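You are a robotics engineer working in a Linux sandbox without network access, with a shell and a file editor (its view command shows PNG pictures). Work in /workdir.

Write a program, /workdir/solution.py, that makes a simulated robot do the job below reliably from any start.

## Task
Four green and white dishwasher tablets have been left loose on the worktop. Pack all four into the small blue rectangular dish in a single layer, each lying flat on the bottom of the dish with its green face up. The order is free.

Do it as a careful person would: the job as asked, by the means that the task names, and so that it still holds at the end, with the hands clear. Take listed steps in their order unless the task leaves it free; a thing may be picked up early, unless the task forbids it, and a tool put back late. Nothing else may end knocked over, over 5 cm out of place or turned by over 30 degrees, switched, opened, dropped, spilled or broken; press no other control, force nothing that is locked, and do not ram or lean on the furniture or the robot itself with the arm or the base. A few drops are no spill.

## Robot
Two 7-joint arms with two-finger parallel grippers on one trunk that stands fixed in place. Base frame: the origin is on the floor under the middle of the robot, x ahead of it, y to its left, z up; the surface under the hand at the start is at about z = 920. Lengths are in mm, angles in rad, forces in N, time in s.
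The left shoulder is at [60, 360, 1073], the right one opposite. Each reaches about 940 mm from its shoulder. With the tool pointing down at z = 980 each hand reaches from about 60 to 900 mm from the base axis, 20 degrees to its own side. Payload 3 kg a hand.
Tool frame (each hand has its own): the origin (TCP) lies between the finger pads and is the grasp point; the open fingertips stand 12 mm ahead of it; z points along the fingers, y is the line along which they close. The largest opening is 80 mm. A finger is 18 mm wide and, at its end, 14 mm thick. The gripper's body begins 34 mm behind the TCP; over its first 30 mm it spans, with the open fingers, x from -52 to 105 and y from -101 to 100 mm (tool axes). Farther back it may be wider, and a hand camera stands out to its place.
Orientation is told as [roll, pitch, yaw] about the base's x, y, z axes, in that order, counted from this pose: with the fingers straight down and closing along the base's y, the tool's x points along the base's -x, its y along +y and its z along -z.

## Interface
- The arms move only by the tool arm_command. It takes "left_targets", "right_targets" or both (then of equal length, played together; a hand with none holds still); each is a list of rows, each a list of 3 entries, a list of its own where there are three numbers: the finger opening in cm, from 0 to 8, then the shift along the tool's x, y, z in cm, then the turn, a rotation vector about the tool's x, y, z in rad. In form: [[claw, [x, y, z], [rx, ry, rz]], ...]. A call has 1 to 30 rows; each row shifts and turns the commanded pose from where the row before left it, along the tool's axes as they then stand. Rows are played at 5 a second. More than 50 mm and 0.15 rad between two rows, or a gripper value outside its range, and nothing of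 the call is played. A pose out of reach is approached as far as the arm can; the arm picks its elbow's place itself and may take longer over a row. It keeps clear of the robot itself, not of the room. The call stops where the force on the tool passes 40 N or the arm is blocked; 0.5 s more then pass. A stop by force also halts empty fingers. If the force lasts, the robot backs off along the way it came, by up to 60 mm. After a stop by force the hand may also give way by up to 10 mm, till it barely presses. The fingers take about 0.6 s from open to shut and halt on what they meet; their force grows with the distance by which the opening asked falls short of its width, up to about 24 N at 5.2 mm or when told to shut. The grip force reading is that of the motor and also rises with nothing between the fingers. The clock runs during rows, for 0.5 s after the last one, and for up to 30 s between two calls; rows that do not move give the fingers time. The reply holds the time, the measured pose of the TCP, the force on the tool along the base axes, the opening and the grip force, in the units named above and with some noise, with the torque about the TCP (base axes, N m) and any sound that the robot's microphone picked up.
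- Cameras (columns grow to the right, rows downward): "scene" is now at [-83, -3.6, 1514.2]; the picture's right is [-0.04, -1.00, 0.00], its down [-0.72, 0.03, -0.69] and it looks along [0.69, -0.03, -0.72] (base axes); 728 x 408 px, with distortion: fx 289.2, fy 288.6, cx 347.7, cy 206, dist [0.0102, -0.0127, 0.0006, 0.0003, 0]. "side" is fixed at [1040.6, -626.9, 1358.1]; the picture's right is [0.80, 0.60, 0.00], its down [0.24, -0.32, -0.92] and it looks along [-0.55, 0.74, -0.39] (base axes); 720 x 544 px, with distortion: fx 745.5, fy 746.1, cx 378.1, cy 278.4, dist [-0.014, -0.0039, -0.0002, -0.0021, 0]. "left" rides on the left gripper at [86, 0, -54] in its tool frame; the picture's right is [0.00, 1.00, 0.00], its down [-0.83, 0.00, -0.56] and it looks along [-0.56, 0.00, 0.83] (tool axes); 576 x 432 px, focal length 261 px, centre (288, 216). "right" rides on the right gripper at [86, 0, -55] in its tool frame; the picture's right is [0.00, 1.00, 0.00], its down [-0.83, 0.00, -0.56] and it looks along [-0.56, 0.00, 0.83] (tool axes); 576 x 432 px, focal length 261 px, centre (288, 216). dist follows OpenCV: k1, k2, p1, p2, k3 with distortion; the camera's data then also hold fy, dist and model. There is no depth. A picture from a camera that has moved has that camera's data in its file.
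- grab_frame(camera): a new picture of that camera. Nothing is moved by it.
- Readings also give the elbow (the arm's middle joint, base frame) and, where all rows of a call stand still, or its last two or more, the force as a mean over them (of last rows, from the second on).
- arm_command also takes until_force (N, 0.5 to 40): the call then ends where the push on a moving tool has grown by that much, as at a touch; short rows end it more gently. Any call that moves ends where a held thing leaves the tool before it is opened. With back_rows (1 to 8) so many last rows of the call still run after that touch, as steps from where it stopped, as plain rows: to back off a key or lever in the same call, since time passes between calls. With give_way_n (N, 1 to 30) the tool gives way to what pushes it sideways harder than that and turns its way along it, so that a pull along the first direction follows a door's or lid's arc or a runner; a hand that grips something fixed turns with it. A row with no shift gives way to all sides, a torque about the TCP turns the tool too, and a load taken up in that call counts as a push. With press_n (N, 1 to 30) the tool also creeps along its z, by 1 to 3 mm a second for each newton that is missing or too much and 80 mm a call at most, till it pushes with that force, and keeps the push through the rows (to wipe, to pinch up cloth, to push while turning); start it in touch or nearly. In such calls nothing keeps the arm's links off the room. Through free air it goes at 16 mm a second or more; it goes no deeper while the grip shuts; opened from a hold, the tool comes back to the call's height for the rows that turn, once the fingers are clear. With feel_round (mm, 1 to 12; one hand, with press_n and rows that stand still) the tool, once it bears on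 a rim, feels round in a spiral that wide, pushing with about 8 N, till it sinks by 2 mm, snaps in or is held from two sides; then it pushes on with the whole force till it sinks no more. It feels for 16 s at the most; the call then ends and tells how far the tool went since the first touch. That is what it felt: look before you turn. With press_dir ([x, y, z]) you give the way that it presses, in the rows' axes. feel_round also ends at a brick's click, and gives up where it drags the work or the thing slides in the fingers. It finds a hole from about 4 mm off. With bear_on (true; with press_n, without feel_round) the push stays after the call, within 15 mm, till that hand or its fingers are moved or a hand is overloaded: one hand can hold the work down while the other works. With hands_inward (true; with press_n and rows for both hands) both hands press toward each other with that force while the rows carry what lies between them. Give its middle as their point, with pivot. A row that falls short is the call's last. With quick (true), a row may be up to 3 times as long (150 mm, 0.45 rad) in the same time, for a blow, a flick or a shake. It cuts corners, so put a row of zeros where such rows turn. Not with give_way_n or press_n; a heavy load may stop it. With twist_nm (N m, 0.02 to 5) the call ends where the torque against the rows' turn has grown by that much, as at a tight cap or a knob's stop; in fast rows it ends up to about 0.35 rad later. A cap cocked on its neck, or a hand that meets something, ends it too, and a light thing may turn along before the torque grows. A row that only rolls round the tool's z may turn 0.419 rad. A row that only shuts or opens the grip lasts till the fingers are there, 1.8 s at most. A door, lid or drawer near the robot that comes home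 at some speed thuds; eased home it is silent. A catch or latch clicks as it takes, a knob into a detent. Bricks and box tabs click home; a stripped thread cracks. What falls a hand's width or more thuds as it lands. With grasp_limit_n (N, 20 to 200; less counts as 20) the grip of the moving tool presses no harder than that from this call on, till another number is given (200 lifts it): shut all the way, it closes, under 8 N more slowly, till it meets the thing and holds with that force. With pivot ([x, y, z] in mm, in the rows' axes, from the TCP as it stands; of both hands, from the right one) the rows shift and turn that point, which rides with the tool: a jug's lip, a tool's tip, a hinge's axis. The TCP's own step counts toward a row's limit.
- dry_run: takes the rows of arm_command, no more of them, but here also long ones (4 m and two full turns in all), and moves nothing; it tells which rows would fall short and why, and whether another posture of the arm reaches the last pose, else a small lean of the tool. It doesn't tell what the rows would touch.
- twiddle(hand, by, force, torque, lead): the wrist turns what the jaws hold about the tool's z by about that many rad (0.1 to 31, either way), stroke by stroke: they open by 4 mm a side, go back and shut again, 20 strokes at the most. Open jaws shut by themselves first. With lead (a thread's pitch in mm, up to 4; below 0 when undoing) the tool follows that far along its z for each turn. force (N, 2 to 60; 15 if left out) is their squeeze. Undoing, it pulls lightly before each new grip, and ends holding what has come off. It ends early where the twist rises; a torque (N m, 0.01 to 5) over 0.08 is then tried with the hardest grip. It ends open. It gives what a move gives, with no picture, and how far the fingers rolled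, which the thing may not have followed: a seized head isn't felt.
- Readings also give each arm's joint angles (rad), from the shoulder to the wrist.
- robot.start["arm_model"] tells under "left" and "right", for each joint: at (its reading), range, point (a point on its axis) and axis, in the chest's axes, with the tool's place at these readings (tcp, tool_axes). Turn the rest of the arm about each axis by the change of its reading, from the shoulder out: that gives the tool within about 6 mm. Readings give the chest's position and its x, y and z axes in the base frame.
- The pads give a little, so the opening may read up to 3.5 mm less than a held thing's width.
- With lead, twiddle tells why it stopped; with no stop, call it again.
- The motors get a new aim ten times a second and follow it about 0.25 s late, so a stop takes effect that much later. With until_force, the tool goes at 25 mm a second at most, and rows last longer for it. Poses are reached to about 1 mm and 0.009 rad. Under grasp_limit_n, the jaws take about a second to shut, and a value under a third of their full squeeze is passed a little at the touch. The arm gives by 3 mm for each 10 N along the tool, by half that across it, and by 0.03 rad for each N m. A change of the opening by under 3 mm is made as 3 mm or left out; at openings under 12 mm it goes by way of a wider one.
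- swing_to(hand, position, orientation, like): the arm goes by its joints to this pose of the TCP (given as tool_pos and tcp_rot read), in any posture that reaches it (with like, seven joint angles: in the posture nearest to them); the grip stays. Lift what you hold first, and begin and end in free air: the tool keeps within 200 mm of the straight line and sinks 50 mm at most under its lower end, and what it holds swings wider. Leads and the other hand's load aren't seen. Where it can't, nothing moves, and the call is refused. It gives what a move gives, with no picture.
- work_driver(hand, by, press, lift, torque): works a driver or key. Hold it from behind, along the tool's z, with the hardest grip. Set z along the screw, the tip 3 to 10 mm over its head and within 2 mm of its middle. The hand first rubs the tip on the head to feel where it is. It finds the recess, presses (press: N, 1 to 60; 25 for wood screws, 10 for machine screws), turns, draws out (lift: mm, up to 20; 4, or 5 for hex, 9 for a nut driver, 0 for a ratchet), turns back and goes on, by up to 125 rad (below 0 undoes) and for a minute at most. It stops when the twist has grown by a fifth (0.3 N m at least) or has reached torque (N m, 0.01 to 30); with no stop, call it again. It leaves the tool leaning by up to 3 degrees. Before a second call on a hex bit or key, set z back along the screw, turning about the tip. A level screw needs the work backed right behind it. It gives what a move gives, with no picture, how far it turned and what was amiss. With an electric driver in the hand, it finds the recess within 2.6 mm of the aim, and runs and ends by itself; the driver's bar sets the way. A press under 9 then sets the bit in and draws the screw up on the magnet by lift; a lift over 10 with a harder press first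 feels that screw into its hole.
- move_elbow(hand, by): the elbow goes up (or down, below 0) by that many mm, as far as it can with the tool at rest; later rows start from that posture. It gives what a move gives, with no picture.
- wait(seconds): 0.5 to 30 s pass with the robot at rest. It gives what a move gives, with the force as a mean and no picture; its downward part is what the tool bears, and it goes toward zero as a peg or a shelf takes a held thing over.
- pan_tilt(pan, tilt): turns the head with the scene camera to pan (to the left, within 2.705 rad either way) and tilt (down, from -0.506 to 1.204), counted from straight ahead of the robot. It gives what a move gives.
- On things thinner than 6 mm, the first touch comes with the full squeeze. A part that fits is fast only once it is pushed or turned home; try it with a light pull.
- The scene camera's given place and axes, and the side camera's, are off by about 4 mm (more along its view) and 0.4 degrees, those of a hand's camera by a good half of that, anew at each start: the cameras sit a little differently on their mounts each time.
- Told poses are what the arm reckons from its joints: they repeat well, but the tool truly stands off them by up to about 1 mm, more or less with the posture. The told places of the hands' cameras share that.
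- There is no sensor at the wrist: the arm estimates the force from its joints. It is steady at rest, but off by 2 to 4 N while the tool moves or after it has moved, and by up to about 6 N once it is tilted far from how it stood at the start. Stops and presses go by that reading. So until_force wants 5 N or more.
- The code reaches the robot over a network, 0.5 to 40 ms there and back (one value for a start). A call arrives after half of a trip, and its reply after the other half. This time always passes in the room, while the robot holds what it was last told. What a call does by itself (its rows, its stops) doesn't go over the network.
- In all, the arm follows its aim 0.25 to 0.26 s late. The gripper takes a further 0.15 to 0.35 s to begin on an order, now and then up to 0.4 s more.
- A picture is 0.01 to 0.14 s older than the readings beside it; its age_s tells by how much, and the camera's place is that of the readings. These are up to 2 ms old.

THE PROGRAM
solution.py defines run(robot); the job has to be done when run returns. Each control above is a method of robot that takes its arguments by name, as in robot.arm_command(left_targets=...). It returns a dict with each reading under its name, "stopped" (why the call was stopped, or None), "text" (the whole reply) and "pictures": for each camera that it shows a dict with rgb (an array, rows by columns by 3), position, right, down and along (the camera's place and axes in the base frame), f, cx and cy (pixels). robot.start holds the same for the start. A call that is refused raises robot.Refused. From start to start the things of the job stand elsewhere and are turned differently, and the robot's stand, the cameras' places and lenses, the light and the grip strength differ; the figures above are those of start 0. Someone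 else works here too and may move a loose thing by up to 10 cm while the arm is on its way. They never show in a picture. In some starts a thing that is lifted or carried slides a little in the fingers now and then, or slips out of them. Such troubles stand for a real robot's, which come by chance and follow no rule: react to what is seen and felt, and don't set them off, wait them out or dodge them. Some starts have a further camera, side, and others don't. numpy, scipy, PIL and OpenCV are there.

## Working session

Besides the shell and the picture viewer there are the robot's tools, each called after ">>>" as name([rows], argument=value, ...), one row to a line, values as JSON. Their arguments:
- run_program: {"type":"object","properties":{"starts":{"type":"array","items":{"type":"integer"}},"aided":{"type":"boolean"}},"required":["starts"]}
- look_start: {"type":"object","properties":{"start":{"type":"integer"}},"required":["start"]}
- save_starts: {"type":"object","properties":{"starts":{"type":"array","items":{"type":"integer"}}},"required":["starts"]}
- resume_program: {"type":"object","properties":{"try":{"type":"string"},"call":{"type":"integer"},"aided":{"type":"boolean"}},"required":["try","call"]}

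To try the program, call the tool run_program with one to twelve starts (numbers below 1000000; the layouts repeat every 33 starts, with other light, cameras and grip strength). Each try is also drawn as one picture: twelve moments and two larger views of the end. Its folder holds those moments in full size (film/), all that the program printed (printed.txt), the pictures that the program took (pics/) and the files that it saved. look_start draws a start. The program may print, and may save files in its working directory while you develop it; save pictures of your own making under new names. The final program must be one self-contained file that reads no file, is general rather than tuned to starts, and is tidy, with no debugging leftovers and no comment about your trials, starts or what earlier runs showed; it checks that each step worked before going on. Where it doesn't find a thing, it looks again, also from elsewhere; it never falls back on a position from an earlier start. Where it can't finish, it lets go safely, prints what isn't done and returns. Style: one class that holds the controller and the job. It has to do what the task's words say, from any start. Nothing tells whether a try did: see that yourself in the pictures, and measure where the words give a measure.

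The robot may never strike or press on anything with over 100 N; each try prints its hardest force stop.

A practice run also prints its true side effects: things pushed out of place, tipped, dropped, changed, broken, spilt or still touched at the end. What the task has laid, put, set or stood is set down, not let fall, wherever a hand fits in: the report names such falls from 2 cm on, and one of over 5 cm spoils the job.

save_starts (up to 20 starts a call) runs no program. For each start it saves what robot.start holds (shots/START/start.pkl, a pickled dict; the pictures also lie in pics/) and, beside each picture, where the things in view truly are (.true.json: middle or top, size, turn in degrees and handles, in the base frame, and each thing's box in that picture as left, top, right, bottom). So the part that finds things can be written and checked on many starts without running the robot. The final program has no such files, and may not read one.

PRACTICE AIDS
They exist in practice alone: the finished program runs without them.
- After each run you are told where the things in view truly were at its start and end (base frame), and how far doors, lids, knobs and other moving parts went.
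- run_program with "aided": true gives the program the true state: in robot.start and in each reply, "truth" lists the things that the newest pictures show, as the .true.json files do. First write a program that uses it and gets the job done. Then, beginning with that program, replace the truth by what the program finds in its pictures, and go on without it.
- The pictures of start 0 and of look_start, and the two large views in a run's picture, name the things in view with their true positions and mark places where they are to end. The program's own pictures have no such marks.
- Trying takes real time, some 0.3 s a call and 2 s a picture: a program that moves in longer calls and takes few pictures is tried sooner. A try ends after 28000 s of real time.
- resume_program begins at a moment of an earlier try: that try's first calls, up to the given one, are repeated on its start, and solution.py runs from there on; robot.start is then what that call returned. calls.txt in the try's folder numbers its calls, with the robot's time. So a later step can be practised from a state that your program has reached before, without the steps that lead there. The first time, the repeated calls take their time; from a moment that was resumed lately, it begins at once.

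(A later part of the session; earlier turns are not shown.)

```bash
cd /workdir; sed -n 860,1360p dev/main.py
```

```text
        return False

    def examine(self, spot):
        """A close look at a spot where a tablet may have ended. The tablet, if it is not lying as it should."""
        views = self.look_down(spot, ((-15, 70), (45, 0), (-15, -70), (-75, 0)))
        stray = self.find_stray(views, spot)
        if stray is None:
            return None
        base = self.base_at(stray.middle[:2])
        if stray.axes[2, 2] < np.cos(0.2) or abs(stray.middle[2] - base - THICKNESS / 2) > 3.5:
            return stray
        yaw = np.arctan2(stray.axes[1, 0], stray.axes[0, 0])
        self.tablets.append(Record(place=np.r_[stray.middle[:2], yaw], base=base))
        return None

    # ------------------------------------------------------------------ planning

    def holds(self, spots, base, closing, dish, tablets, pitches=PITCHES):
        """Yields hand, yaw, pitch and cost for the ways to hold tablets that rest at these spots."""
        settled = np.zeros(len(spots), bool)
        for pitch in pitches:
            for yaw in (closing - np.pi / 2, closing + np.pi / 2):
                positions = np.c_[spots, np.full(len(spots), base)] + self.grip_offset(pitch, yaw)
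                reach = {hand: self.reaches(hand, positions, yaw, pitch) & ~settled for hand in SIDE}
                some = reach["left"] | reach["right"]
                if not some.any():
                    continue
                gaps = np.zeros(len(spots))
                gaps[some] = self.clearance(positions[some, None] + BODY @ rotation(yaw, pitch).T, dish, tablets)
                cost = np.where(gaps >= MIN_CLEARANCE, risk(gaps, 3.0) + PITCHES[pitch], np.inf)
                for hand in SIDE:
                    yield hand, yaw, pitch, np.where(reach[hand], cost, np.inf)
                if len(spots) > 1:
                    settled |= cost < PITCHES[pitch] + 0.008

    def slot_choices(self, dish, tablets, step, turns):
        """All ways to set one more tablet into the dish, as rows u, v, closing, span, margin, cost."""
        spots = np.array(list(product(np.arange(-48, 49, step), np.arange(-28, 29, step))), float)
        packed = [(*to_local(self.dish, tablet.place), *heading(tablet.place[2] - self.dish[2]), LENGTH / 2, WIDTH / 2)
                  for tablet in self.packed()]
        choices = []
        for closing in np.arange(turns) * np.pi / turns:
            options = []
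            for span in (WIDTH, LENGTH):
                slots = np.c_[spots, np.tile([closing, span], (len(spots), 1))]
                tablet, fingers = self.slot_boxes(slots)
                gaps = [box_gap(other, box) for other in packed for box in (tablet, fingers)]
                for reach, across in ((span / 2, (LENGTH + WIDTH - span) / 2), (span / 2 + RELEASE_GAP + 16.5, 10.0)):
                    corners = to_world((0, 0, closing), list(product((-reach, reach), (-across, across))))
                    gaps.append(-ring_distance(spots[:, None] + corners, *DISH_INSIDE).max(1))
                options.append(np.c_[slots, np.min(gaps, 0), risk(np.array(gaps)).sum(0)])
            fits = np.maximum(options[0][:, 4], options[1][:, 4]) > 0
            hold_cost = np.full(len(spots), np.inf)
            for *_, cost in self.holds(to_world(dish, spots[fits]), DISH_FLOOR, dish[2] + closing, dish, tablets):
                hold_cost[fits] = np.minimum(hold_cost[fits], cost)
            for option in options:
                option[:, 5] += hold_cost
                choices.append(option[(option[:, 4] > 0) & np.isfinite(hold_cost)])
        return np.vstack(choices).astype(np.float32)

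    @staticmethod
    def slot_boxes(slots):
        """The rectangles that a tablet and the fingers on it take up in the dish."""
        u, v, closing, span = slots.T[:4]
        frame = (u, v, np.cos(closing), np.sin(closing))
        return (*frame, span / 2, (LENGTH + WIDTH - span) / 2), (*frame, span / 2 + RELEASE_GAP + 15, 10.0)

    def plan_packing(self, dish, tablets, step=2.0, turns=18, tries=80):
        """Slots for the tablets still to go in, in their order, with the widest margins to be found."""
        choices = self.slot_choices(dish, tablets, step, turns)
        count = COUNT - len(self.packed())
        best = Record(cost=np.inf, margin=-np.inf, slots=None)
        if not len(choices):
            return best
        all_tablets, all_fingers = self.slot_boxes(choices)

        def pair_risks(index):
            """Cost of each choice if it is used before this one, and if after."""
            tablet, fingers = self.slot_boxes(choices[index])
            touch = risk(box_gap(tablet, all_tablets))
            return touch + risk(box_gap(fingers, all_tablets)), touch + risk(box_gap(tablet, all_fingers))

        for _ in range(tries if count > 1 else 1):
            order = self.random.integers(len(choices), size=count)
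            risks = [pair_risks(index) for index in order]
            unchanged = 0
            for k in list(range(count)) * 8:
                index = np.argmin(choices[:, 5] + sum(risks[j][k > j] for j in range(count) if j != k))
                unchanged = unchanged + 1 if index == order[k] else 0
                if unchanged == count:
                    break
                if not unchanged:
                    order[k], risks[k] = index, pair_risks(index)
            boxes = [self.slot_boxes(choices[index]) for index in order]
            gaps = np.array([box_gap(boxes[j][0], box) for k in range(count) for j in range(k) for box in boxes[k]])
            cost = choices[order, 5].sum() + risk(gaps).sum()
            if cost < best.cost:
                best = Record(cost=cost, margin=np.r_[gaps, choices[order, 4]].min(), slots=choices[order].astype(float))
        return best

    def grasps(self, tablet, span, pitches=PITCHES):
        """The ways to take a tablet across that span, the best first."""
        others = [other for other in self.tablets if other is not tablet]
        closing = tablet.place[2] + (np.pi / 2 if span == WIDTH else 0)
        found = []
        for hand, yaw, pitch, cost in self.holds(tablet.place[None, :2], tablet.base, closing, self.dish, others, pitches):
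            if not np.isfinite(cost[0]):
                continue
            position = np.r_[tablet.place[:2], tablet.base] + self.grip_offset(pitch, yaw)
            pose = np.r_[position, self.wrist_yaw(hand, position, yaw)[0], pitch]
            for play in (7.0, 4.5, 2.5):
                points = position + self.fingers(span + 2 * play) @ rotation(yaw, pitch).T
                gap = self.clearance(points, self.dish, others)
                if gap > 1.5:
                    found.append(Record(tablet=tablet, hand=hand, pose=pose, span=span, opening=span + 2 * play,
                                        cost=cost[0] + risk(gap, 2.0) + risk(play) + self.setbacks(hand, pose)))
        return sorted(found, key=lambda grasp: grasp.cost)

    def setbacks(self, hand, pose):
        """A cost for each time that this way of holding has come to nothing."""
        return 0.3 * sum(hand == other and np.linalg.norm((pose - tried) * [1, 1, 0, 40, 60]) < 10
                         for other, tried in self.failures)

    def put_pose(self, hand, spot, base, yaw, pitch):
        position = np.r_[spot, base] + self.grip_offset(pitch, yaw)
        return np.r_[position, self.wrist_yaw(hand, position, yaw)[0], pitch]

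    def plan_transfer(self, slot):
        """The best grasp of a loose tablet that also serves to set it into the slot, and that pose."""
        spot = to_world(self.dish, slot[:2])
        best = (np.inf, None, None)
        grasps = [self.grasps(tablet, slot[3]) for tablet in self.loose()]
        for hand, yaw, pitch, cost in self.holds(spot[None], DISH_FLOOR, self.dish[2] + slot[2], self.dish, self.tablets):
            goal = self.put_pose(hand, spot, DISH_FLOOR, yaw, pitch)
            for options in grasps:
                either_hand = len({grasp.hand for grasp in options}) > 1
                for grasp in options:
                    effort = (self.setbacks(hand, goal) + 0.002 * abs(goal[3] - grasp.pose[3]) + 0.004 * either_hand
                              + 0.002 * np.linalg.norm(self.pose[hand][:3] - grasp.pose[:3]) / 100
                              + 0.02 * max(-SIDE[hand] * grasp.pose[1], 0) / 100)
                    if (grasp.hand, grasp.pose[4]) == (hand, pitch) and cost[0] + grasp.cost + effort < best[0]:
                        best = (cost[0] + grasp.cost + effort, grasp, goal)
        return best[1:]

    def room_at(self, pose):
        """The clearance of the hand, and all round the held tablet, at a pose that sets it on the worktop."""
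        body = pose[:3] + BODY @ rotation(*pose[3:]).T
        around = np.vstack([ring(r, r, r, WORKTOP + 8, 4) for r in (4, 20, 36)]) + [*pose[:2], 0]
        free = self.dish is None or ring_distance(to_local(self.dish, pose), *DISH_OUTSIDE) > 30
        return self.clearance(np.vstack([body, around]), self.dish, self.tablets) if free else 0.0

    def spare_pose(self, pitch):
        """A pose that sets the held tablet on a roomy spot of the worktop, in reach of both hands."""
        hand = self.held.hand
        spots = np.array(list(product(self.front_edge + np.arange(90, 300, 15), np.arange(-180, 181, 15))))
        around = np.vstack([ring(r, r, r, WORKTOP + 8, 4) for r in (4, 20, 36)] + [ring(85, 85, 85, WORKTOP + 40, 6)])
        room = self.clearance(np.c_[spots, np.zeros(len(spots))][:, None] + around, self.dish, self.tablets)
        room = np.minimum(room, ring_distance(to_local(self.dish, spots), *DISH_OUTSIDE) - 60)
        far = np.hypot(spots[:, 0] - 60, np.abs(spots[:, 1]) + 360)
        costs = risk(room, 8.0) + np.maximum(far - 680, 0) / 200 + np.hypot(*(spots - self.pose[hand][:2]).T) / 2000
        options = []
        for k, turn in product(np.argsort(costs)[:12], np.arange(-np.pi, np.pi, np.pi / 6)):
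            pose = self.resting_pose(spots[k], WORKTOP, self.pose[hand][3] + turn, pitch)
            options.append((costs[k] + 10 * (not self.reaches(hand, pose[:3], *pose[3:])) + self.setbacks(hand, pose)
                            + 3 * risk(self.room_at(pose), 4.0) + 0.02 * abs(pose[3] - self.pose[hand][3]), pose))
        return min(options, key=lambda option: option[0])[1]

    def plan_righting(self, stray):
        """The grasp of a tipped tablet that lets the hand roll it farthest towards green side up."""
        options = []
        floor = self.base_at(stray.middle[:2])
        for axis, flip, pitch, hand in product(range(3), (-1, 1), ROLL_PITCHES, SIDE):
            closing = flip * stray.axes[:, axis]
            yaw = np.arctan2(closing[1], closing[0]) - np.pi / 2
            axes = rotation(yaw, pitch)
            if abs(closing[2]) > 0.55:
                continue
            lean = np.arctan2(stray.axes[:2, 2] @ heading(yaw), stray.axes[2, 2]) if axis < 2 else 0.0
            lean = np.pi if abs(lean) > 2.9 else lean
            end_pitch = np.clip(pitch + lean, min(ROLL_PITCHES), max(ROLL_PITCHES))
            left_over = abs(pitch + lean - end_pitch) + (2.5 if axis == 2 else 0.2 * axis * (lean == np.pi))
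            breadth = np.ptp(BLOCK @ stray.axes.T @ axes[:, 1])
            for shift, play in product((0.0, -6.0, 6.0), (7.0, 3.0)):
                position = stray.middle - 5 * axes[:, 2] + np.r_[shift * heading(yaw), 0]
                position[2] = max(position[2], floor + self.grip_offset(pitch, yaw)[2])
                body = position + BODY @ axes.T
                gap = self.clearance(position + self.fingers(breadth + 2 * play) @ axes.T, self.dish, self.tablets)
                room = min(self.clearance(body, self.dish, self.tablets), body[:, 2].min() - WORKTOP)
                if gap > 1 and room >= MIN_CLEARANCE and self.reaches(hand, position, yaw, pitch):
                    pose = np.r_[position, self.wrist_yaw(hand, position, yaw)[0], pitch]
                    cost = (left_over + risk(gap, 2.0) + risk(play) + 0.03 * abs(shift) + 2 * closing[2] ** 2
                            + 0.05 * (abs(pitch) + abs(end_pitch)) + self.setbacks(hand, pose))
                    options.append(Record(hand=hand, pose=pose, span=SIZE[axis], opening=breadth + 2 * play,
                                          end_pitch=end_pitch, cost=cost))
        return min(options, key=lambda option: option.cost, default=None)

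    def plan_drag(self, middle, top, tablets):
        """Hand and poses for shut fingers that draw a hemmed-in tablet, by its top, to where there is more room."""
        around = ring(27, 27, 27, top - 4, 6)
        options = []
        for angle, length in product(np.arange(0, 2 * np.pi, np.pi / 6), (14, 28)):
            spots = middle[:2] + np.outer(np.linspace(3, 3 + length, 4), heading(angle))
            if self.base_at(spots[-1]) != self.base_at(middle[:2]):
                continue
            crowding = risk(self.clearance((around + [*spots[-1], 0])[:, None], self.dish, tablets), 6.0).mean()
            for yaw, pitch in product(np.arange(0, 2 * np.pi, np.pi / 6), (0.0, -0.21, 0.21)):
                positions = np.c_[spots, np.full(4, top - TIP_GAP)] + self.grip_offset(pitch, yaw)
                hands = [hand for hand in SIDE if self.reaches(hand, positions, yaw, pitch).all()]
                if not hands:
                    continue
                body, fingers = (positions[:, None] + shape @ rotation(yaw, pitch).T for shape in (BODY, self.fingers(0)))
                room, gap = self.clearance(body, self.dish, tablets).min(), self.clearance(fingers, self.dish).min()
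                if room >= MIN_CLEARANCE and gap > 1:
                    poses = np.c_[positions, np.tile([self.wrist_yaw(hands[0], positions[0], yaw)[0], pitch], (4, 1))]
                    cost = crowding + 0.2 * risk(gap) + abs(pitch) + self.setbacks(hands[0], poses[0])
                    options.append(Record(hand=hands[0], poses=poses, cost=cost))
        return min(options, key=lambda option: option.cost, default=None)

    def plan_dish_shift(self):
        """A place close to where the dish was found at which the hand gets at all of it."""
        outline = np.vstack([box_edges((-62, -42, WORKTOP + 14), (62, 42, WORKTOP + 15), 12)])
        least = min(self.clearance(to_world(self.dish, outline)), 8) - 1
        options = []
        for angle, turn in product(np.radians(np.arange(130, 271, 20)), (0, -DISH_TURN, DISH_TURN)):
            goal = self.dish_home + np.r_[DISH_SHIFT * heading(angle), turn]
            goal[2] = self.dish[2] + half_turn(goal[2] - self.dish[2])
            way = np.linspace(self.dish, goal, 5)
            if self.clearance(np.array([to_world(place, outline) for place in way])).min() < least:
                continue
            blocking = [tablet for tablet in self.loose() if min(
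                box_gap((*place[:2], *heading(place[2]), *DISH_OUTSIDE[:2]),
                        (*tablet.place[:2], *heading(tablet.place[2]), LENGTH / 2, WIDTH / 2)) for place in way) < 20]
            pinch = self.plan_pinch(way, [tablet for tablet in self.tablets if all(tablet is not b for b in blocking)])
            if pinch:
                packing = self.plan_packing(goal, [], step=4.0, turns=12, tries=25)
                options.append(Record(goal=goal, pinch=pinch, blocking=blocking, margin=packing.margin,
                                      cost=packing.cost + pinch.cost + 0.05 * len(blocking) + 0.1 * abs(turn)))
        return min(options, key=lambda option: option.cost, default=None)

    def plan_pinch(self, way, tablets):
        """Where to hold the dish's wall so as to slide it along these places."""
        walls = [(u, side * 43.5, np.pi / 2) for side in (-1, 1) for u in (-38, 0, 38)]
        walls += [(side * 63.5, v, 0.0) for side in (-1, 1) for v in (-18, 18)]
        loose = [tablet for tablet in tablets if tablet.base == WORKTOP]
        best = None
        for (u, v, closing), flip, pitch, hand in product(walls, (-1, 1), PITCHES, SIDE):
            yaws = way[:, 2] + closing + flip * np.pi / 2
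            positions = np.array([np.r_[to_world(place, (u, v)), DISH_RIM - 15] + self.grip_offset(pitch, yaw)
                                  for place, yaw in zip(way, yaws)])
            if not all(self.reaches(hand, position, yaw, pitch) for position, yaw in zip(positions, yaws)):
                continue
            yaws += self.wrist_yaw(hand, positions[0], yaws[0])[0] - yaws[0]
            shape = np.vstack([BODY, self.fingers(18.0)])
            points = np.array([position + shape @ rotation(yaw, pitch).T for position, yaw in zip(positions, yaws)])
            gap = min(self.clearance(points, None, loose).min(), self.clearance(points[0], None, tablets),
                      self.clearance(points[0, :len(BODY)], way[0]))
            cost = risk(gap, 3.0) + PITCHES[pitch]
            if gap >= MIN_CLEARANCE and (best is None or cost < best.cost):
                best = Record(hand=hand, cost=cost, poses=np.c_[positions, yaws, np.full(len(way), pitch)])
        return best

    # ------------------------------------------------------------------ handling

    @staticmethod
    def above(pose, by=HOVER):
        return pose + [0, 0, by, 0, 0]

    def seize(self, grasp, corners):
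        """Comes down from the hover and shuts the fingers. True if they hold the tablet that has these corners."""
        hand = grasp.hand
        self.opening[hand] = grasp.opening
        self.last_touch = grasp.pose[:2]
        if self.lower(hand, grasp.pose) and -4.5 < self.grip(hand, grasp.span - 8) - grasp.span < 2:
            position, axes = self.measured(hand)
            self.held = Record(hand=hand, span=grasp.span, corners=(corners - position) @ axes)
            return True
        self.grip(hand, grasp.opening)
        self.move(hand, self.above(grasp.pose), step=20.0)
        self.failures.append((hand, grasp.pose))
        return False

    def pick(self, grasp):
        """Takes a tablet that lies flat, after a last close look at it. True if it is in the hand."""
        hand, known = grasp.hand, grasp.tablet
        if self.travel(hand, self.above(grasp.pose), opening=grasp.opening):
            seen = [tablet for tablet in self.look(hand).tablets if place_gap(tablet.place, known.place, 20) < 8]
            tablet = seen[0] if seen and known.base == WORKTOP else known
            options = self.grasps(tablet, grasp.span, (grasp.pose[4],)) if seen or known.base == DISH_FLOOR else []
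            for option in options:
                if option.hand == hand and abs(option.pose[3] - grasp.pose[3]) < 0.5:
                    self.forget(tablet)
                    return self.seize(option, lying(tablet.place, tablet.base + THICKNESS / 2, BLOCK))
        self.failures.append((hand, grasp.pose))
        return False

    def still_held(self):
        """Checks the grip; if the tablet has slipped out, notes where."""
        hand = self.held.hand
        if self.readings[hand + "_grip_width"] < self.held.span - 5.5:
            self.held, self.last_touch = None, self.pose[hand][:2]
        return self.held is not None

    def resting_pose(self, spot, base, yaw, pitch):
        """The pose at which the held tablet just stands on that spot."""
        corners = self.held.corners @ rotation(yaw, pitch).T
        height = max(0.2 - corners[:, 2].min(), self.grip_offset(pitch, yaw)[2] - TIP_GAP + 1)
        position = np.r_[spot - corners.mean(0)[:2], base + height]
        return np.r_[position, self.wrist_yaw(self.held.hand, position, yaw)[0], pitch]

    def carry(self, goal):
        """Brings the held tablet over the goal and looks. The view, or None if it did not get there."""
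        hand = self.held.hand
        over = np.r_[goal[:2], goal[2] + DISH_RIM + 10 - self.base_at(goal[:2]), goal[3:]]
        for _ in range(3):
            arrived = self.travel(hand, over)
            if not self.still_held():
                return None
            if arrived:
                return self.look(hand)
        return None

    def set_down(self, goal):
        """Lowers the held tablet and lets go once it stands; lifts it again if it meets something too soon."""
        hand, start = self.held.hand, self.pose[self.held.hand]
        self.lower(hand, goal)
        if self.still_held() and self.pose[hand][2] > goal[2] + MAX_SLIDE:
            self.failures.append((hand, goal))
            self.move(hand, np.r_[goal[:2], start[2], goal[3:]], step=20.0)
            self.still_held()
        else:
            self.let_go(hand)

    def let_go(self, hand):
        if self.held:
            self.grip(hand, self.held.span + 2 * RELEASE_GAP)
        self.held, self.last_touch = None, self.pose[hand][:2]
        self.rise(hand, HOVER)

    def put_aside(self, pitch):
        """Sets the held tablet down on a free spot of the worktop, with the hand at that pitch."""
        hand = self.held.hand
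        for _ in range(4):
            goal = self.spare_pose(pitch)
            if self.carry(goal) and self.room_at(goal) > 3:
                self.set_down(goal)
            if not self.held:
                self.look(hand)
                return
            self.failures.append((hand, goal))
        self.abandon()

    def abandon(self):
        """Lowers whatever is held until it bears on something, and lets go."""
        if self.held:
            hand, pose = self.held.hand, self.pose[self.held.hand]
            self.lower(hand, np.r_[pose[:2], self.resting_pose(pose[:2], WORKTOP, *pose[3:])[2], pose[3:]])
            self.let_go(hand)

    def pack(self, grasp, slot, goal):
        """Takes one tablet into its slot, or aside if the dish is no longer where it was."""
        dish, pitch = self.dish, goal[4]
        if not self.pick(grasp):
            return

        def slot_pose():
            return self.resting_pose(to_world(self.dish, slot[:2]), DISH_FLOOR, goal[3] + self.dish[2] - dish[2], pitch)

        view = self.carry(slot_pose()) if place_gap(dish, self.dish, 60) < 8 else None
        if view and view.dish and place_gap(dish, self.dish, 60) < 8:
            self.set_down(slot_pose())
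        if self.held:
            self.failures.append((grasp.hand, goal))
            self.put_aside(pitch)

    def relocate(self, tablets):
        """Moves one of these tablets to a free spot, from where any grasp is open. False if none can be moved."""
        grasps = [grasp for tablet in tablets for span in (WIDTH, LENGTH) for grasp in self.grasps(tablet, span)]
        if grasps:
            grasp = min(grasps, key=lambda grasp: grasp.cost)
            if self.pick(grasp):
                self.put_aside(grasp.pose[4])
            return True
        for tablet in tablets:
            others = [other for other in self.tablets if other is not tablet]
            drag = self.plan_drag(tablet.place, tablet.base + THICKNESS, others)
            if drag:
                self.forget(tablet)
                self.drag(drag.hand, drag.poses)
                return True
        return False

    def drag(self, hand, poses):
        """Presses lightly on a tablet with shut fingers and draws it along."""
        self.failures.append((hand, poses[0]))
        if self.travel(hand, self.above(poses[0], 35), opening=0.0):
            touched = not self.lower(hand, self.above(poses[0], -8))
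            if touched and self.pose[hand][2] < poses[0][2] + 6:
                self.move(hand, self.pose[hand] + poses[-1] - poses[0], step=4.0, press_n=4.0)
        self.last_touch = self.pose[hand][:2]
        self.move(hand, self.above(np.r_[self.pose[hand][:2], poses[0][2:]], 35), step=20.0)

    def rescue(self, stray):
        """Takes a tablet that leans, stands or lies face down one step towards lying green side up."""
        corners = stray.middle + BLOCK @ stray.axes.T
        grasp = self.plan_righting(stray)
        if grasp:
            if self.travel(grasp.hand, self.above(grasp.pose), opening=grasp.opening) and self.seize(grasp, corners):
                self.put_aside(grasp.end_pitch)
            return True
        neighbours = [tablet for tablet in self.tablets if np.hypot(*(tablet.place - stray.middle)[:2]) < 60]
        under = stray.middle[2] > self.base_at(stray.middle[:2]) + LENGTH / 2
        drag = self.plan_drag(stray.middle, corners[:, 2].max(), self.tablets)
        if neighbours and not under and self.relocate(neighbours):
            self.last_touch = stray.middle[:2]
        elif drag:
            self.drag(drag.hand, drag.poses)
        return bool(neighbours or drag)

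    def shift_dish(self, shift):
        """Slides the dish by its wall."""
        hand, poses, dish = shift.pinch.hand, shift.pinch.poses, self.dish
        self.travel(hand, self.above(poses[0]), opening=80.0)
        self.look(hand)
        if place_gap(dish, self.dish, 60) > 5:
            return
        self.grip(hand, 18.0)
        if self.lower(hand, poses[0]) and self.grip(hand, 0.0) < 6:
            if self.move(hand, *poses[1:], step=5.0, until_force=12.0):
                self.move_dish(shift.goal)
        self.grip(hand, 14.0)
        self.rise(hand, HOVER)

    # ------------------------------------------------------------------ the job

    def pack_next(self):
        """Packs one tablet, or makes the room that this needs. False if nothing can be done."""
        packing = self.plan_packing(self.dish, self.tablets)
        if packing.margin < (MIN_MARGIN if self.packed() else GOOD_MARGIN):
            shift = self.plan_dish_shift()
            if shift and shift.margin > max(packing.margin + 1, 0) and place_gap(shift.goal, self.dish, 60) > 8:
                if shift.blocking:
                    return self.relocate(shift.blocking)
                self.shift_dish(shift)
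                return True
        if packing.margin < 0:
            return self.relocate(self.packed())
        grasp, goal = self.plan_transfer(packing.slots[0])
        if grasp is None:
            return self.relocate(self.loose())
        self.pack(grasp, packing.slots[0], goal)
        return True

    def account_for_all(self):
        """Looks for missing tablets, first where one was last touched. Returns one that needs righting, if any."""
        for spot in (self.last_touch, None, self.dish[:2]):
            if len(self.tablets) >= COUNT:
                break
            if spot is None:
                self.search()
            else:
                stray = self.examine(spot)
                if stray:
                    return stray
        return None

    def work(self):
        """True once all tablets have been seen lying in the dish."""
        self.survey([self.make_view(hand, self.robot.start["pictures"][hand]) for hand in SIDE])
        for _ in range(MAX_STEPS):
            if not self.inspect():
                return False
            stray = self.account_for_all()
            if len(self.packed()) >= COUNT:
                return True
            if not (stray and self.rescue(stray)) and not (self.loose() and self.pack_next()):
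                return False
        return False

    def run(self):
        try:
            done = self.work()
        except self.robot.Refused as refusal:
            print(f"A move was refused: {refusal}")
            done = False
        self.abandon()
        for hand in SIDE:
            self.park(hand)
        if done:
            print("All four tablets lie flat in the dish, green face up.")
        elif self.dish is None:
            print("Not done: the dish was not found.")
        else:
            print(f"Not done: only {len(self.packed())} of {COUNT} tablets were seen lying flat in the dish.")


def run(robot):
    TabletPacker(robot).run()
```

```bash
cd /workdir; cat dev/wrap.py dev/mk.sh dev/brief.sh dev/events.py; ls runs | tail -20
```

```text
# ---- development wrapper
import pickle as _pickle, time as _time, traceback as _tb
_log = None
_depth = [0]
np.set_printoptions(precision=2, suppress=True, linewidth=200)


def _say(*a):
    print("  " * _depth[0], *a, file=_log, flush=True)


def _short(x):
    if isinstance(x, Record):
        keys = [k for k in ("hand", "place", "base", "pose", "span", "opening", "cost", "margin", "goal", "slots", "pitch", "end_pitch", "middle", "axes") if hasattr(x, k)]
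        return "{" + ", ".join(f"{k}={_short(getattr(x, k))}" for k in keys) + "}"
    if isinstance(x, (list, tuple)):
        return "[" + ", ".join(_short(y) for y in x) + "]"
    if isinstance(x, (float, np.floating)):
        return f"{x:.2f}"
    return str(x).replace("\n", " ")


def _trace(name):
    if not hasattr(TabletPacker, name):
        return
    f = getattr(TabletPacker, name)

    def g(self, *a, **k):
        t = _time.process_time()
        if name == "plan_packing" and k:
            return f(self, *a, **k)
        _say(f"> {name} t={self.readings['time']:.1f}", "" if name in ("survey", "plan_packing", "find_stray", "plan_drag", "seize") else _short(a), k or "")
        _depth[0] += 1
        try:
            r = f(self, *a, **k)
        finally:
            _depth[0] -= 1
        if r is not None:
            _say(f"< {name}", "view" if hasattr(r, "picture") else _short(r), f"cpu {_time.process_time() - t:.1f}")
        return r
    setattr(TabletPacker, name, g)


for _n in ("survey search plan_packing plan_transfer plan_dish_shift pick carry set_down put_aside relocate shift_dish "
           "inspect travel rescue examine abandon drag seize plan_righting plan_drag find_stray").split():
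    _trace(_n)
_absorb = TabletPacker.absorb


def _err(place, truth, z):
    truth = [t for t in truth if "tablet" in t["name"] and "centre" in t and "yaw" in t]
    if not truth:
        return ""
    t = min(truth, key=lambda t: np.hypot(*(place[:2] - t["centre"][:2])))
    return "err%s" % np.r_[place[:2] - t["centre"][:2], np.degrees(half_turn(place[2] - np.radians(t["yaw"])))].round(1)


def _absorb2(self, view):
    _absorb(self, view)
    truth = view.picture.get("truth") or []
    _say("view", view.picture.get("n"), view.hand, "dish", view.dish and (_short(view.dish.place), _err(view.dish.place, truth, 0)),
         [(_short(t.place), t.base, _err(t.place, truth, 0)) for t in view.tablets], "known", len(self.loose()), len(self.packed()),
         "odd" if getattr(view, "strays", None) else "", _short(getattr(view, "strays", "")))


TabletPacker.absorb = _absorb2


class _Robot:
    def __init__(self, robot):
        self.r, self.start, self.Refused, self.n, self.last, self.k = robot, robot.start, robot.Refused, 0, robot.start, 0
        _pickle.dump(robot.start, open("start.pkl", "wb"))

    def grab_frame(self, camera):
        r = self.r.grab_frame(camera=camera)
        self.n += 1
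        self.k += 1
        r["pictures"][camera]["n"] = self.n
        r["pictures"][camera]["truth"] = r.get("truth")
        st = {k: v for k, v in self.last.items() if k not in ("pictures", "truth")}
        _pickle.dump(dict(r, st=st), open(f"snap{self.n:03d}_{camera}.pkl", "wb"))
        return r

    def __getattr__(self, name):
        def call(**k):
            r = self.last = getattr(self.r, name)(**k)
            self.k += 1
            hand = "left" if "left_targets" in k or k.get("hand") == "left" else "right"
            rows = k.get(hand + "_targets", [])
            T = [t for t in r.get("truth") or [] if t["name"] == "dishwasher tablet"]
            if T and 10 < r[hand + "_grip_width"] < 36.5:
                p, y = np.array(r[hand + "_tool_pos"]), r[hand + "_tcp_rot"][2]
                t = min(T, key=lambda t: np.linalg.norm(t["centre"] - p))
                _say("held", np.r_[to_local((*p[:2], y), np.array(t["centre"])), t["centre"][2] - p[2]].round(1), t.get("tilt", ""))
            extra = [l for l in r["text"].splitlines() if any(w in l for w in ("sound", "heard", "short", "reach"))]
            _say(f"#{self.k} {name} {hand[0]} n={len(rows)} t={r['time']:.1f} p={np.array(r[hand + '_tool_pos'])} r={np.array(r[hand + '_tcp_rot'])} "
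                 f"F={np.array(r[hand + '_force'])} w={r[hand + '_grip_width']} e={r[hand + '_elbow'][2]:.0f}",
                 "STOP " + str(r["stopped"]) if r["stopped"] else "", extra or "")
            return r
        return call


def run(robot):
    global _log
    _log = open("log.txt", "w")
    try:
        TabletPacker(_Robot(robot)).run()
    except Exception:
        _say(_tb.format_exc())
        print("EXCEPTION", _tb.format_exc()[-600:])
#!/bin/sh
cd /workdir; cat dev/main.py dev/wrap.py > solution.py; python3 -c "import ast;ast.parse(open('solution.py').read())"
#!/bin/sh
# brief log: no plain arm commands, travel or search lines
grep -v "^ *held\|^ *#[0-9]* arm_command.* e=[0-9]*  *$\|travel\|> search\|> plan_\|> find_held\|< carry view\|> carry" /workdir/runs/$1/log.txt | sed "s/cpu [0-9.]*//; s/  */ /g; s/'//g" | cut -c1-${2:-220}
import sys,glob,re,pickle,numpy as np
sys.path.insert(0,'dev');import main as M
from scipy.spatial.transform import Rotation
np.set_printoptions(precision=1,suppress=True,linewidth=200)
for run in sorted(sum([glob.glob('runs/'+a) for a in sys.argv[1:]],[])):
    L=open(run+'/log.txt').read().splitlines();out=[];n=0
    for i,l in enumerate(L):
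        l=l.strip()
        m=re.match(r'view (\d+)',l)
        if m:n=int(m[1])
        if l.startswith('< plan_packing'): out.append('m'+re.search(r'margin=([-\w.]+)',l)[1][:3])
        for k,t in (('< pick False','NOPICK'),('> put_aside','ASIDE'),('held thing left','LOST'),('> shift_dish','SHIFT'),('> relocate','RELOC'),('< set_down False','BLOCKED'),('< inspect False','BADINSP'),('> rescue','RESCUE'),('> drag','DRAG'),('> unpack','UNPACK'),('> survey','survey'),('> examine','exam'),('< seize False','NOSEIZE')):
            if l.startswith(k): out.append(f'{t}@{n}')
        if 'STOP' in l: out.append(f'STOP@{n}')
        if 'Traceback' in l: out.append('EXC')
    print(run[5:],' '.join(out))
003_start0
004_start0
004_start13
004_start4
004_start7
005_start20
006_start1
007_start0
007_start1
007_start2
007_start3
008_start0
008_start3
008_start5
008_start6
008_start7
008_start8
```

>>> run_program(starts=[7,5,1,9], aided=true)

```text
start 7: the program ran to its end; ended at 231 s after 117 calls; force stops 0; side effects: none; picture: runs/009_start7/film.png
truly, at the start (base frame, mm): dishwasher tablet middle [684.0, 325.0, 927.0], turned -165.0 degrees; tablet dish top [785.0, 83.0, 924.0], turned 87.0 degrees; dishwasher tablet middle [666.0, 124.0, 927.0], turned 10.0 degrees; dishwasher tablet middle [574.0, 52.0, 927.0], turned 153.0 degrees; dishwasher tablet middle [521.0, -12.0, 927.0], turned -150.0 degrees; dish brush middle [750.0, -180.0, 940.0], turned -88.0 degrees; left hot plate heat dial middle [843.0, -40.0, 963.0], turned to 210.0 degrees (shut 210.0, open 0.0); tablet dish middle [785.0, 83.0, 934.0], turned 87.0 degrees; right hot plate heat dial middle [843.0, -270.0, 963.0], turned to 210.0 degrees (shut 210.0, open 0.0);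 spoon middle [748.0, 360.0, 929.0], turned -97.0 degrees; coffee tin lid middle [805.0, 205.0, 988.0], turned -90.0 degrees; mug middle [798.0, 525.0, 967.0], turned 155.0 degrees; ground coffee tin middle [805.0, 205.0, 955.0], turned -90.0 degrees; hot plate middle [985.0, -155.0, 962.0], turned -90.0 degrees; teaspoon middle [815.0, 375.0, 927.0], turned -76.0 degrees; store cupboard drawer middle [714.0, -132.0, 723.0], slid to 0.0 (shut 0.0, open 585.0)
truly, at the end (base frame, mm): dishwasher tablet middle [761.0, 88.0, 931.0], turned -166.0 degrees; tablet dish top [747.0, 77.0, 924.0], turned 104.0 degrees; dishwasher tablet middle [757.0, 46.0, 931.0], turned -57.0 degrees; dishwasher tablet middle [725.0, 77.0, 931.0], turned 103.0 degrees; dishwasher tablet middle [738.0, 118.0, 931.0], turned -167.0 degrees; spoon middle [748.0, 360.0, 929.0], turned -97.0 degrees; dish brush middle [750.0, -180.0, 940.0], turned -88.0 degrees
truly, parts that move: left hot plate heat dial turns from 210 (shut) to 0 (open) degrees: 210 at the start, 210 to 210 on the way, 210 at the end; right hot plate heat dial turns from 210 (shut) to 0 (open) degrees: 210 at the start, 210 to 210 on the way, 210 at the end; store cupboard drawer slides from 0 (shut) to 585 (open) mm: 0 at the start, 0 to 0 on the way, 0 at the end; kettle switch turns from 0 (shut) to 14 (open) degrees: 0 at the start, 0 to 0 on the way, 0 at the end; kettle lid turns from 0 (shut) to 82 (open) degrees: -0 at the start, -0 to -0 on the way, -0 at the end; top drawer slides from 0 (shut) to 585 (open) mm: 0 at the start, 0 to 0 on the way, 0 at the end; kitchen scale tare button slides from 0 (shut) to 2 (open) mm: -0 at the start, -0 to -0 on the way, -0 at the end
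All four tablets lie flat in the dish, green face up.

start 5: the program ran to its end; ended at 162 s after 86 calls; force stops 0; side effects: none; picture: runs/009_start5/film.png
truly, at the start (base frame, mm): dishwasher tablet middle [580.0, 249.0, 927.0], turned -103.0 degrees; tablet dish top [701.0, 56.0, 924.0], turned -134.0 degrees; dishwasher tablet middle [579.0, 158.0, 927.0], turned 90.0 degrees; dishwasher tablet middle [596.0, -58.0, 927.0], turned 113.0 degrees; dishwasher tablet middle [414.0, -98.0, 927.0], turned -113.0 degrees; dish brush middle [700.0, -180.0, 940.0], turned -88.0 degrees; spoon middle [698.0, 360.0, 929.0], turned -97.0 degrees; coffee tin lid middle [755.0, 205.0, 988.0], turned -90.0 degrees; teaspoon middle [765.0, 375.0, 927.0], turned -76.0 degrees; ground coffee tin middle [755.0, 205.0, 955.0], turned -90.0 degrees; mug middle [748.0, 525.0, 967.0], turned 155.0 degrees; right hot plate heat dial middle [793.0, -270.0, 963.0], turned to 210.0 degrees (shut 210.0, open 0.0); left hot plate heat dial middle [793.0, -40.0, 963.0], turned to 210.0 degrees (shut 210.0, open 0.0); tablet dish middle [701.0, 56.0, 934.0], turned -134.0 degrees; kettle switch middle [843.0, 207.0, 958.0], turned to 0.0 degrees (shut 0.0, open 14.0); kitchen scale tare button middle [849.0, 430.0, 939.0], slid to -0.0 (shut 0.0, open 2.0)
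truly, at the end (base frame, mm): dishwasher tablet middle [681.0, 67.0, 931.0], turned -134.0 degrees; tablet dish top [701.0, 56.0, 924.0], turned -134.0 degrees; dishwasher tablet middle [708.0, 40.0, 931.0], turned 136.0 degrees; dishwasher tablet middle [672.0, 25.0, 931.0], turned 136.0 degrees; dishwasher tablet middle [727.0, 80.0, 931.0], turned 26.0 degrees; spoon middle [698.0, 360.0, 929.0], turned -97.0 degrees; dish brush middle [700.0, -180.0, 940.0], turned -88.0 degrees; mug middle [748.0, 525.0, 967.0], turned 155.0 degrees; teaspoon middle [765.0, 375.0, 927.0], turned -76.0 degrees; coffee tin lid middle [755.0, 205.0, 988.0], turned -90.0 degrees; ground coffee tin middle [755.0, 205.0, 955.0], turned -90.0 degrees; right hot plate heat dial middle [793.0, -270.0, 963.0], turned to 210.0 degrees (shut 210.0, open 0.0)
truly, parts that move: right hot plate heat dial turns from 210 (shut) to 0 (open) degrees: 210 at the start, 210 to 210 on the way, 210 at the end; left hot plate heat dial turns from 210 (shut) to 0 (open) degrees: 210 at the start, 210 to 210 on the way, 210 at the end; kettle switch turns from 0 (shut) to 14 (open) degrees: 0 at the start, 0 to 0 on the way, 0 at the end; kitchen scale tare button slides from 0 (shut) to 2 (open) mm: -0 at the start, -0 to -0 on the way, -0 at the end; kettle lid turns from 0 (shut) to 82 (open) degrees: -0 at the start, -0 to -0 on the way, -0 at the end; store cupboard drawer slides from 0 (shut) to 585 (open) mm: 0 at the start, 0 to 0 on the way, 0 at the end; top drawer slides from 0 (shut) to 585 (open) mm: 0 at the start, 0 to 0 on the way, 0 at the end
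All four tablets lie flat in the dish, green face up.

start 1: the program ran to its end; ended at 158 s after 81 calls; force stops 0; side effects: none; picture: runs/009_start1/film.png
truly, at the start (base frame, mm): dishwasher tablet middle [607.0, 268.0, 927.0], turned -22.0 degrees; tablet dish top [701.0, 68.0, 924.0], turned 70.0 degrees; dishwasher tablet middle [565.0, 150.0, 927.0], turned -102.0 degrees; dishwasher tablet middle [566.0, -38.0, 927.0], turned 119.0 degrees; dishwasher tablet middle [558.0, -135.0, 927.0], turned -95.0 degrees; coffee tin lid middle [755.0, 205.0, 988.0], turned -90.0 degrees; spoon middle [698.0, 360.0, 929.0], turned -97.0 degrees; ground coffee tin middle [755.0, 205.0, 955.0], turned -90.0 degrees; tablet dish middle [701.0, 68.0, 934.0], turned 70.0 degrees; teaspoon middle [765.0, 375.0, 927.0], turned -76.0 degrees; kettle switch middle [843.0, 207.0, 958.0], turned to 0.0 degrees (shut 0.0, open 14.0); dish brush middle [700.0, -180.0, 940.0], turned -88.0 degrees; kettle lid middle [941.0, 259.0, 1135.0], turned to -0.0 degrees (shut 0.0, open 82.0); mug middle [748.0, 525.0, 967.0], turned 155.0 degrees; left hot plate heat dial middle [793.0, -40.0, 963.0], turned to 210.0 degrees (shut 210.0, open 0.0); kitchen scale tare button middle [849.0, 430.0, 939.0], slid to -0.0 (shut 0.0, open 2.0)
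truly, at the end (base frame, mm): dishwasher tablet middle [711.0, 53.0, 931.0], turned -20.0 degrees; tablet dish top [701.0, 68.0, 924.0], turned 70.0 degrees; dishwasher tablet middle [676.0, 68.0, 931.0], turned -109.0 degrees; dishwasher tablet middle [685.0, 26.0, 931.0], turned 160.0 degrees; dishwasher tablet middle [709.0, 96.0, 931.0], turned 39.0 degrees; spoon middle [698.0, 360.0, 929.0], turned -97.0 degrees; dish brush middle [700.0, -180.0, 940.0], turned -88.0 degrees; mug middle [748.0, 525.0, 967.0], turned 155.0 degrees; teaspoon middle [765.0, 375.0, 927.0], turned -76.0 degrees; coffee tin lid middle [755.0, 205.0, 988.0], turned -90.0 degrees; tumbler middle [705.0, 645.0, 966.0], turned -90.0 degrees; ground coffee tin middle [755.0, 205.0, 955.0], turned -90.0 degrees; right hot plate heat dial middle [793.0, -270.0, 963.0], turned to 210.0 degrees (shut 210.0, open 0.0)
truly, parts that move: kettle switch turns from 0 (shut) to 14 (open) degrees: 0 at the start, 0 to 0 on the way, 0 at the end; kettle lid turns from 0 (shut) to 82 (open) degrees: -0 at the start, -0 to -0 on the way, -0 at the end; left hot plate heat dial turns from 210 (shut) to 0 (open) degrees: 210 at the start, 210 to 210 on the way, 210 at the end; kitchen scale tare button slides from 0 (shut) to 2 (open) mm: -0 at the start, -0 to -0 on the way, -0 at the end; right hot plate heat dial turns from 210 (shut) to 0 (open) degrees: 210 at the start, 210 to 210 on the way, 210 at the end; store cupboard drawer slides from 0 (shut) to 585 (open) mm: 0 at the start, 0 to 0 on the way, 0 at the end; top drawer slides from 0 (shut) to 585 (open) mm: 0 at the start, 0 to 0 on the way, 0 at the end
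All four tablets lie flat in the dish, green face up.

start 9: the program ran to its end; ended at 151 s after 80 calls; force stops 0; side effects: none; picture: runs/009_start9/film.png
truly, at the start (base frame, mm): dishwasher tablet middle [587.0, 211.0, 927.0], turned -130.0 degrees; tablet dish top [715.0, 20.0, 924.0], turned -90.0 degrees; dishwasher tablet middle [559.0, 14.0, 927.0], turned -152.0 degrees; dishwasher tablet middle [615.0, -25.0, 927.0], turned -43.0 degrees; dishwasher tablet middle [517.0, -184.0, 927.0], turned -18.0 degrees; dish brush middle [700.0, -230.0, 940.0], turned -88.0 degrees; spoon middle [698.0, 310.0, 929.0], turned -97.0 degrees; coffee tin lid middle [755.0, 155.0, 988.0], turned -90.0 degrees; right hot plate heat dial middle [793.0, -320.0, 963.0], turned to 210.0 degrees (shut 210.0, open 0.0); left hot plate heat dial middle [793.0, -90.0, 963.0], turned to 210.0 degrees (shut 210.0, open 0.0); ground coffee tin middle [755.0, 155.0, 955.0], turned -90.0 degrees; teaspoon middle [765.0, 325.0, 927.0], turned -76.0 degrees; tablet dish middle [715.0, 20.0, 934.0], turned -90.0 degrees; mug middle [748.0, 475.0, 967.0], turned 155.0 degrees; kettle lid middle [941.0, 209.0, 1135.0], turned to -0.0 degrees (shut 0.0, open 82.0); kettle switch middle [843.0, 157.0, 958.0], turned to 0.0 degrees (shut 0.0, open 14.0)
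truly, at the end (base frame, mm): dishwasher tablet middle [714.0, 28.0, 931.0], turned -170.0 degrees; tablet dish top [715.0, 20.0, 924.0], turned -90.0 degrees; dishwasher tablet middle [695.0, -6.0, 931.0], turned 180.0 degrees; dishwasher tablet middle [735.0, -4.0, 931.0], turned 1.0 degrees; dishwasher tablet middle [716.0, 61.0, 931.0], turned 11.0 degrees; spoon middle [698.0, 310.0, 929.0], turned -97.0 degrees; dish brush middle [700.0, -230.0, 940.0], turned -88.0 degrees; mug middle [748.0, 475.0, 967.0], turned 155.0 degrees; tumbler middle [705.0, 595.0, 966.0], turned -90.0 degrees; teaspoon middle [765.0, 325.0, 927.0], turned -76.0 degrees; right hot plate heat dial middle [793.0, -320.0, 963.0], turned to 210.0 degrees (shut 210.0, open 0.0); coffee tin lid middle [755.0, 155.0, 988.0], turned -90.0 degrees
truly, parts that move: right hot plate heat dial turns from 210 (shut) to 0 (open) degrees: 210 at the start, 210 to 210 on the way, 210 at the end; left hot plate heat dial turns from 210 (shut) to 0 (open) degrees: 210 at the start, 210 to 210 on the way, 210 at the end; kettle lid turns from 0 (shut) to 82 (open) degrees: -0 at the start, -0 to -0 on the way, -0 at the end; kettle switch turns from 0 (shut) to 14 (open) degrees: 0 at the start, 0 to 0 on the way, 0 at the end; store cupboard drawer slides from 0 (shut) to 585 (open) mm: 0 at the start, 0 to 0 on the way, 0 at the end; top drawer slides from 0 (shut) to 585 (open) mm: 0 at the start, 0 to 0 on the way, 0 at the end
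All four tablets lie flat in the dish, green face up.
```

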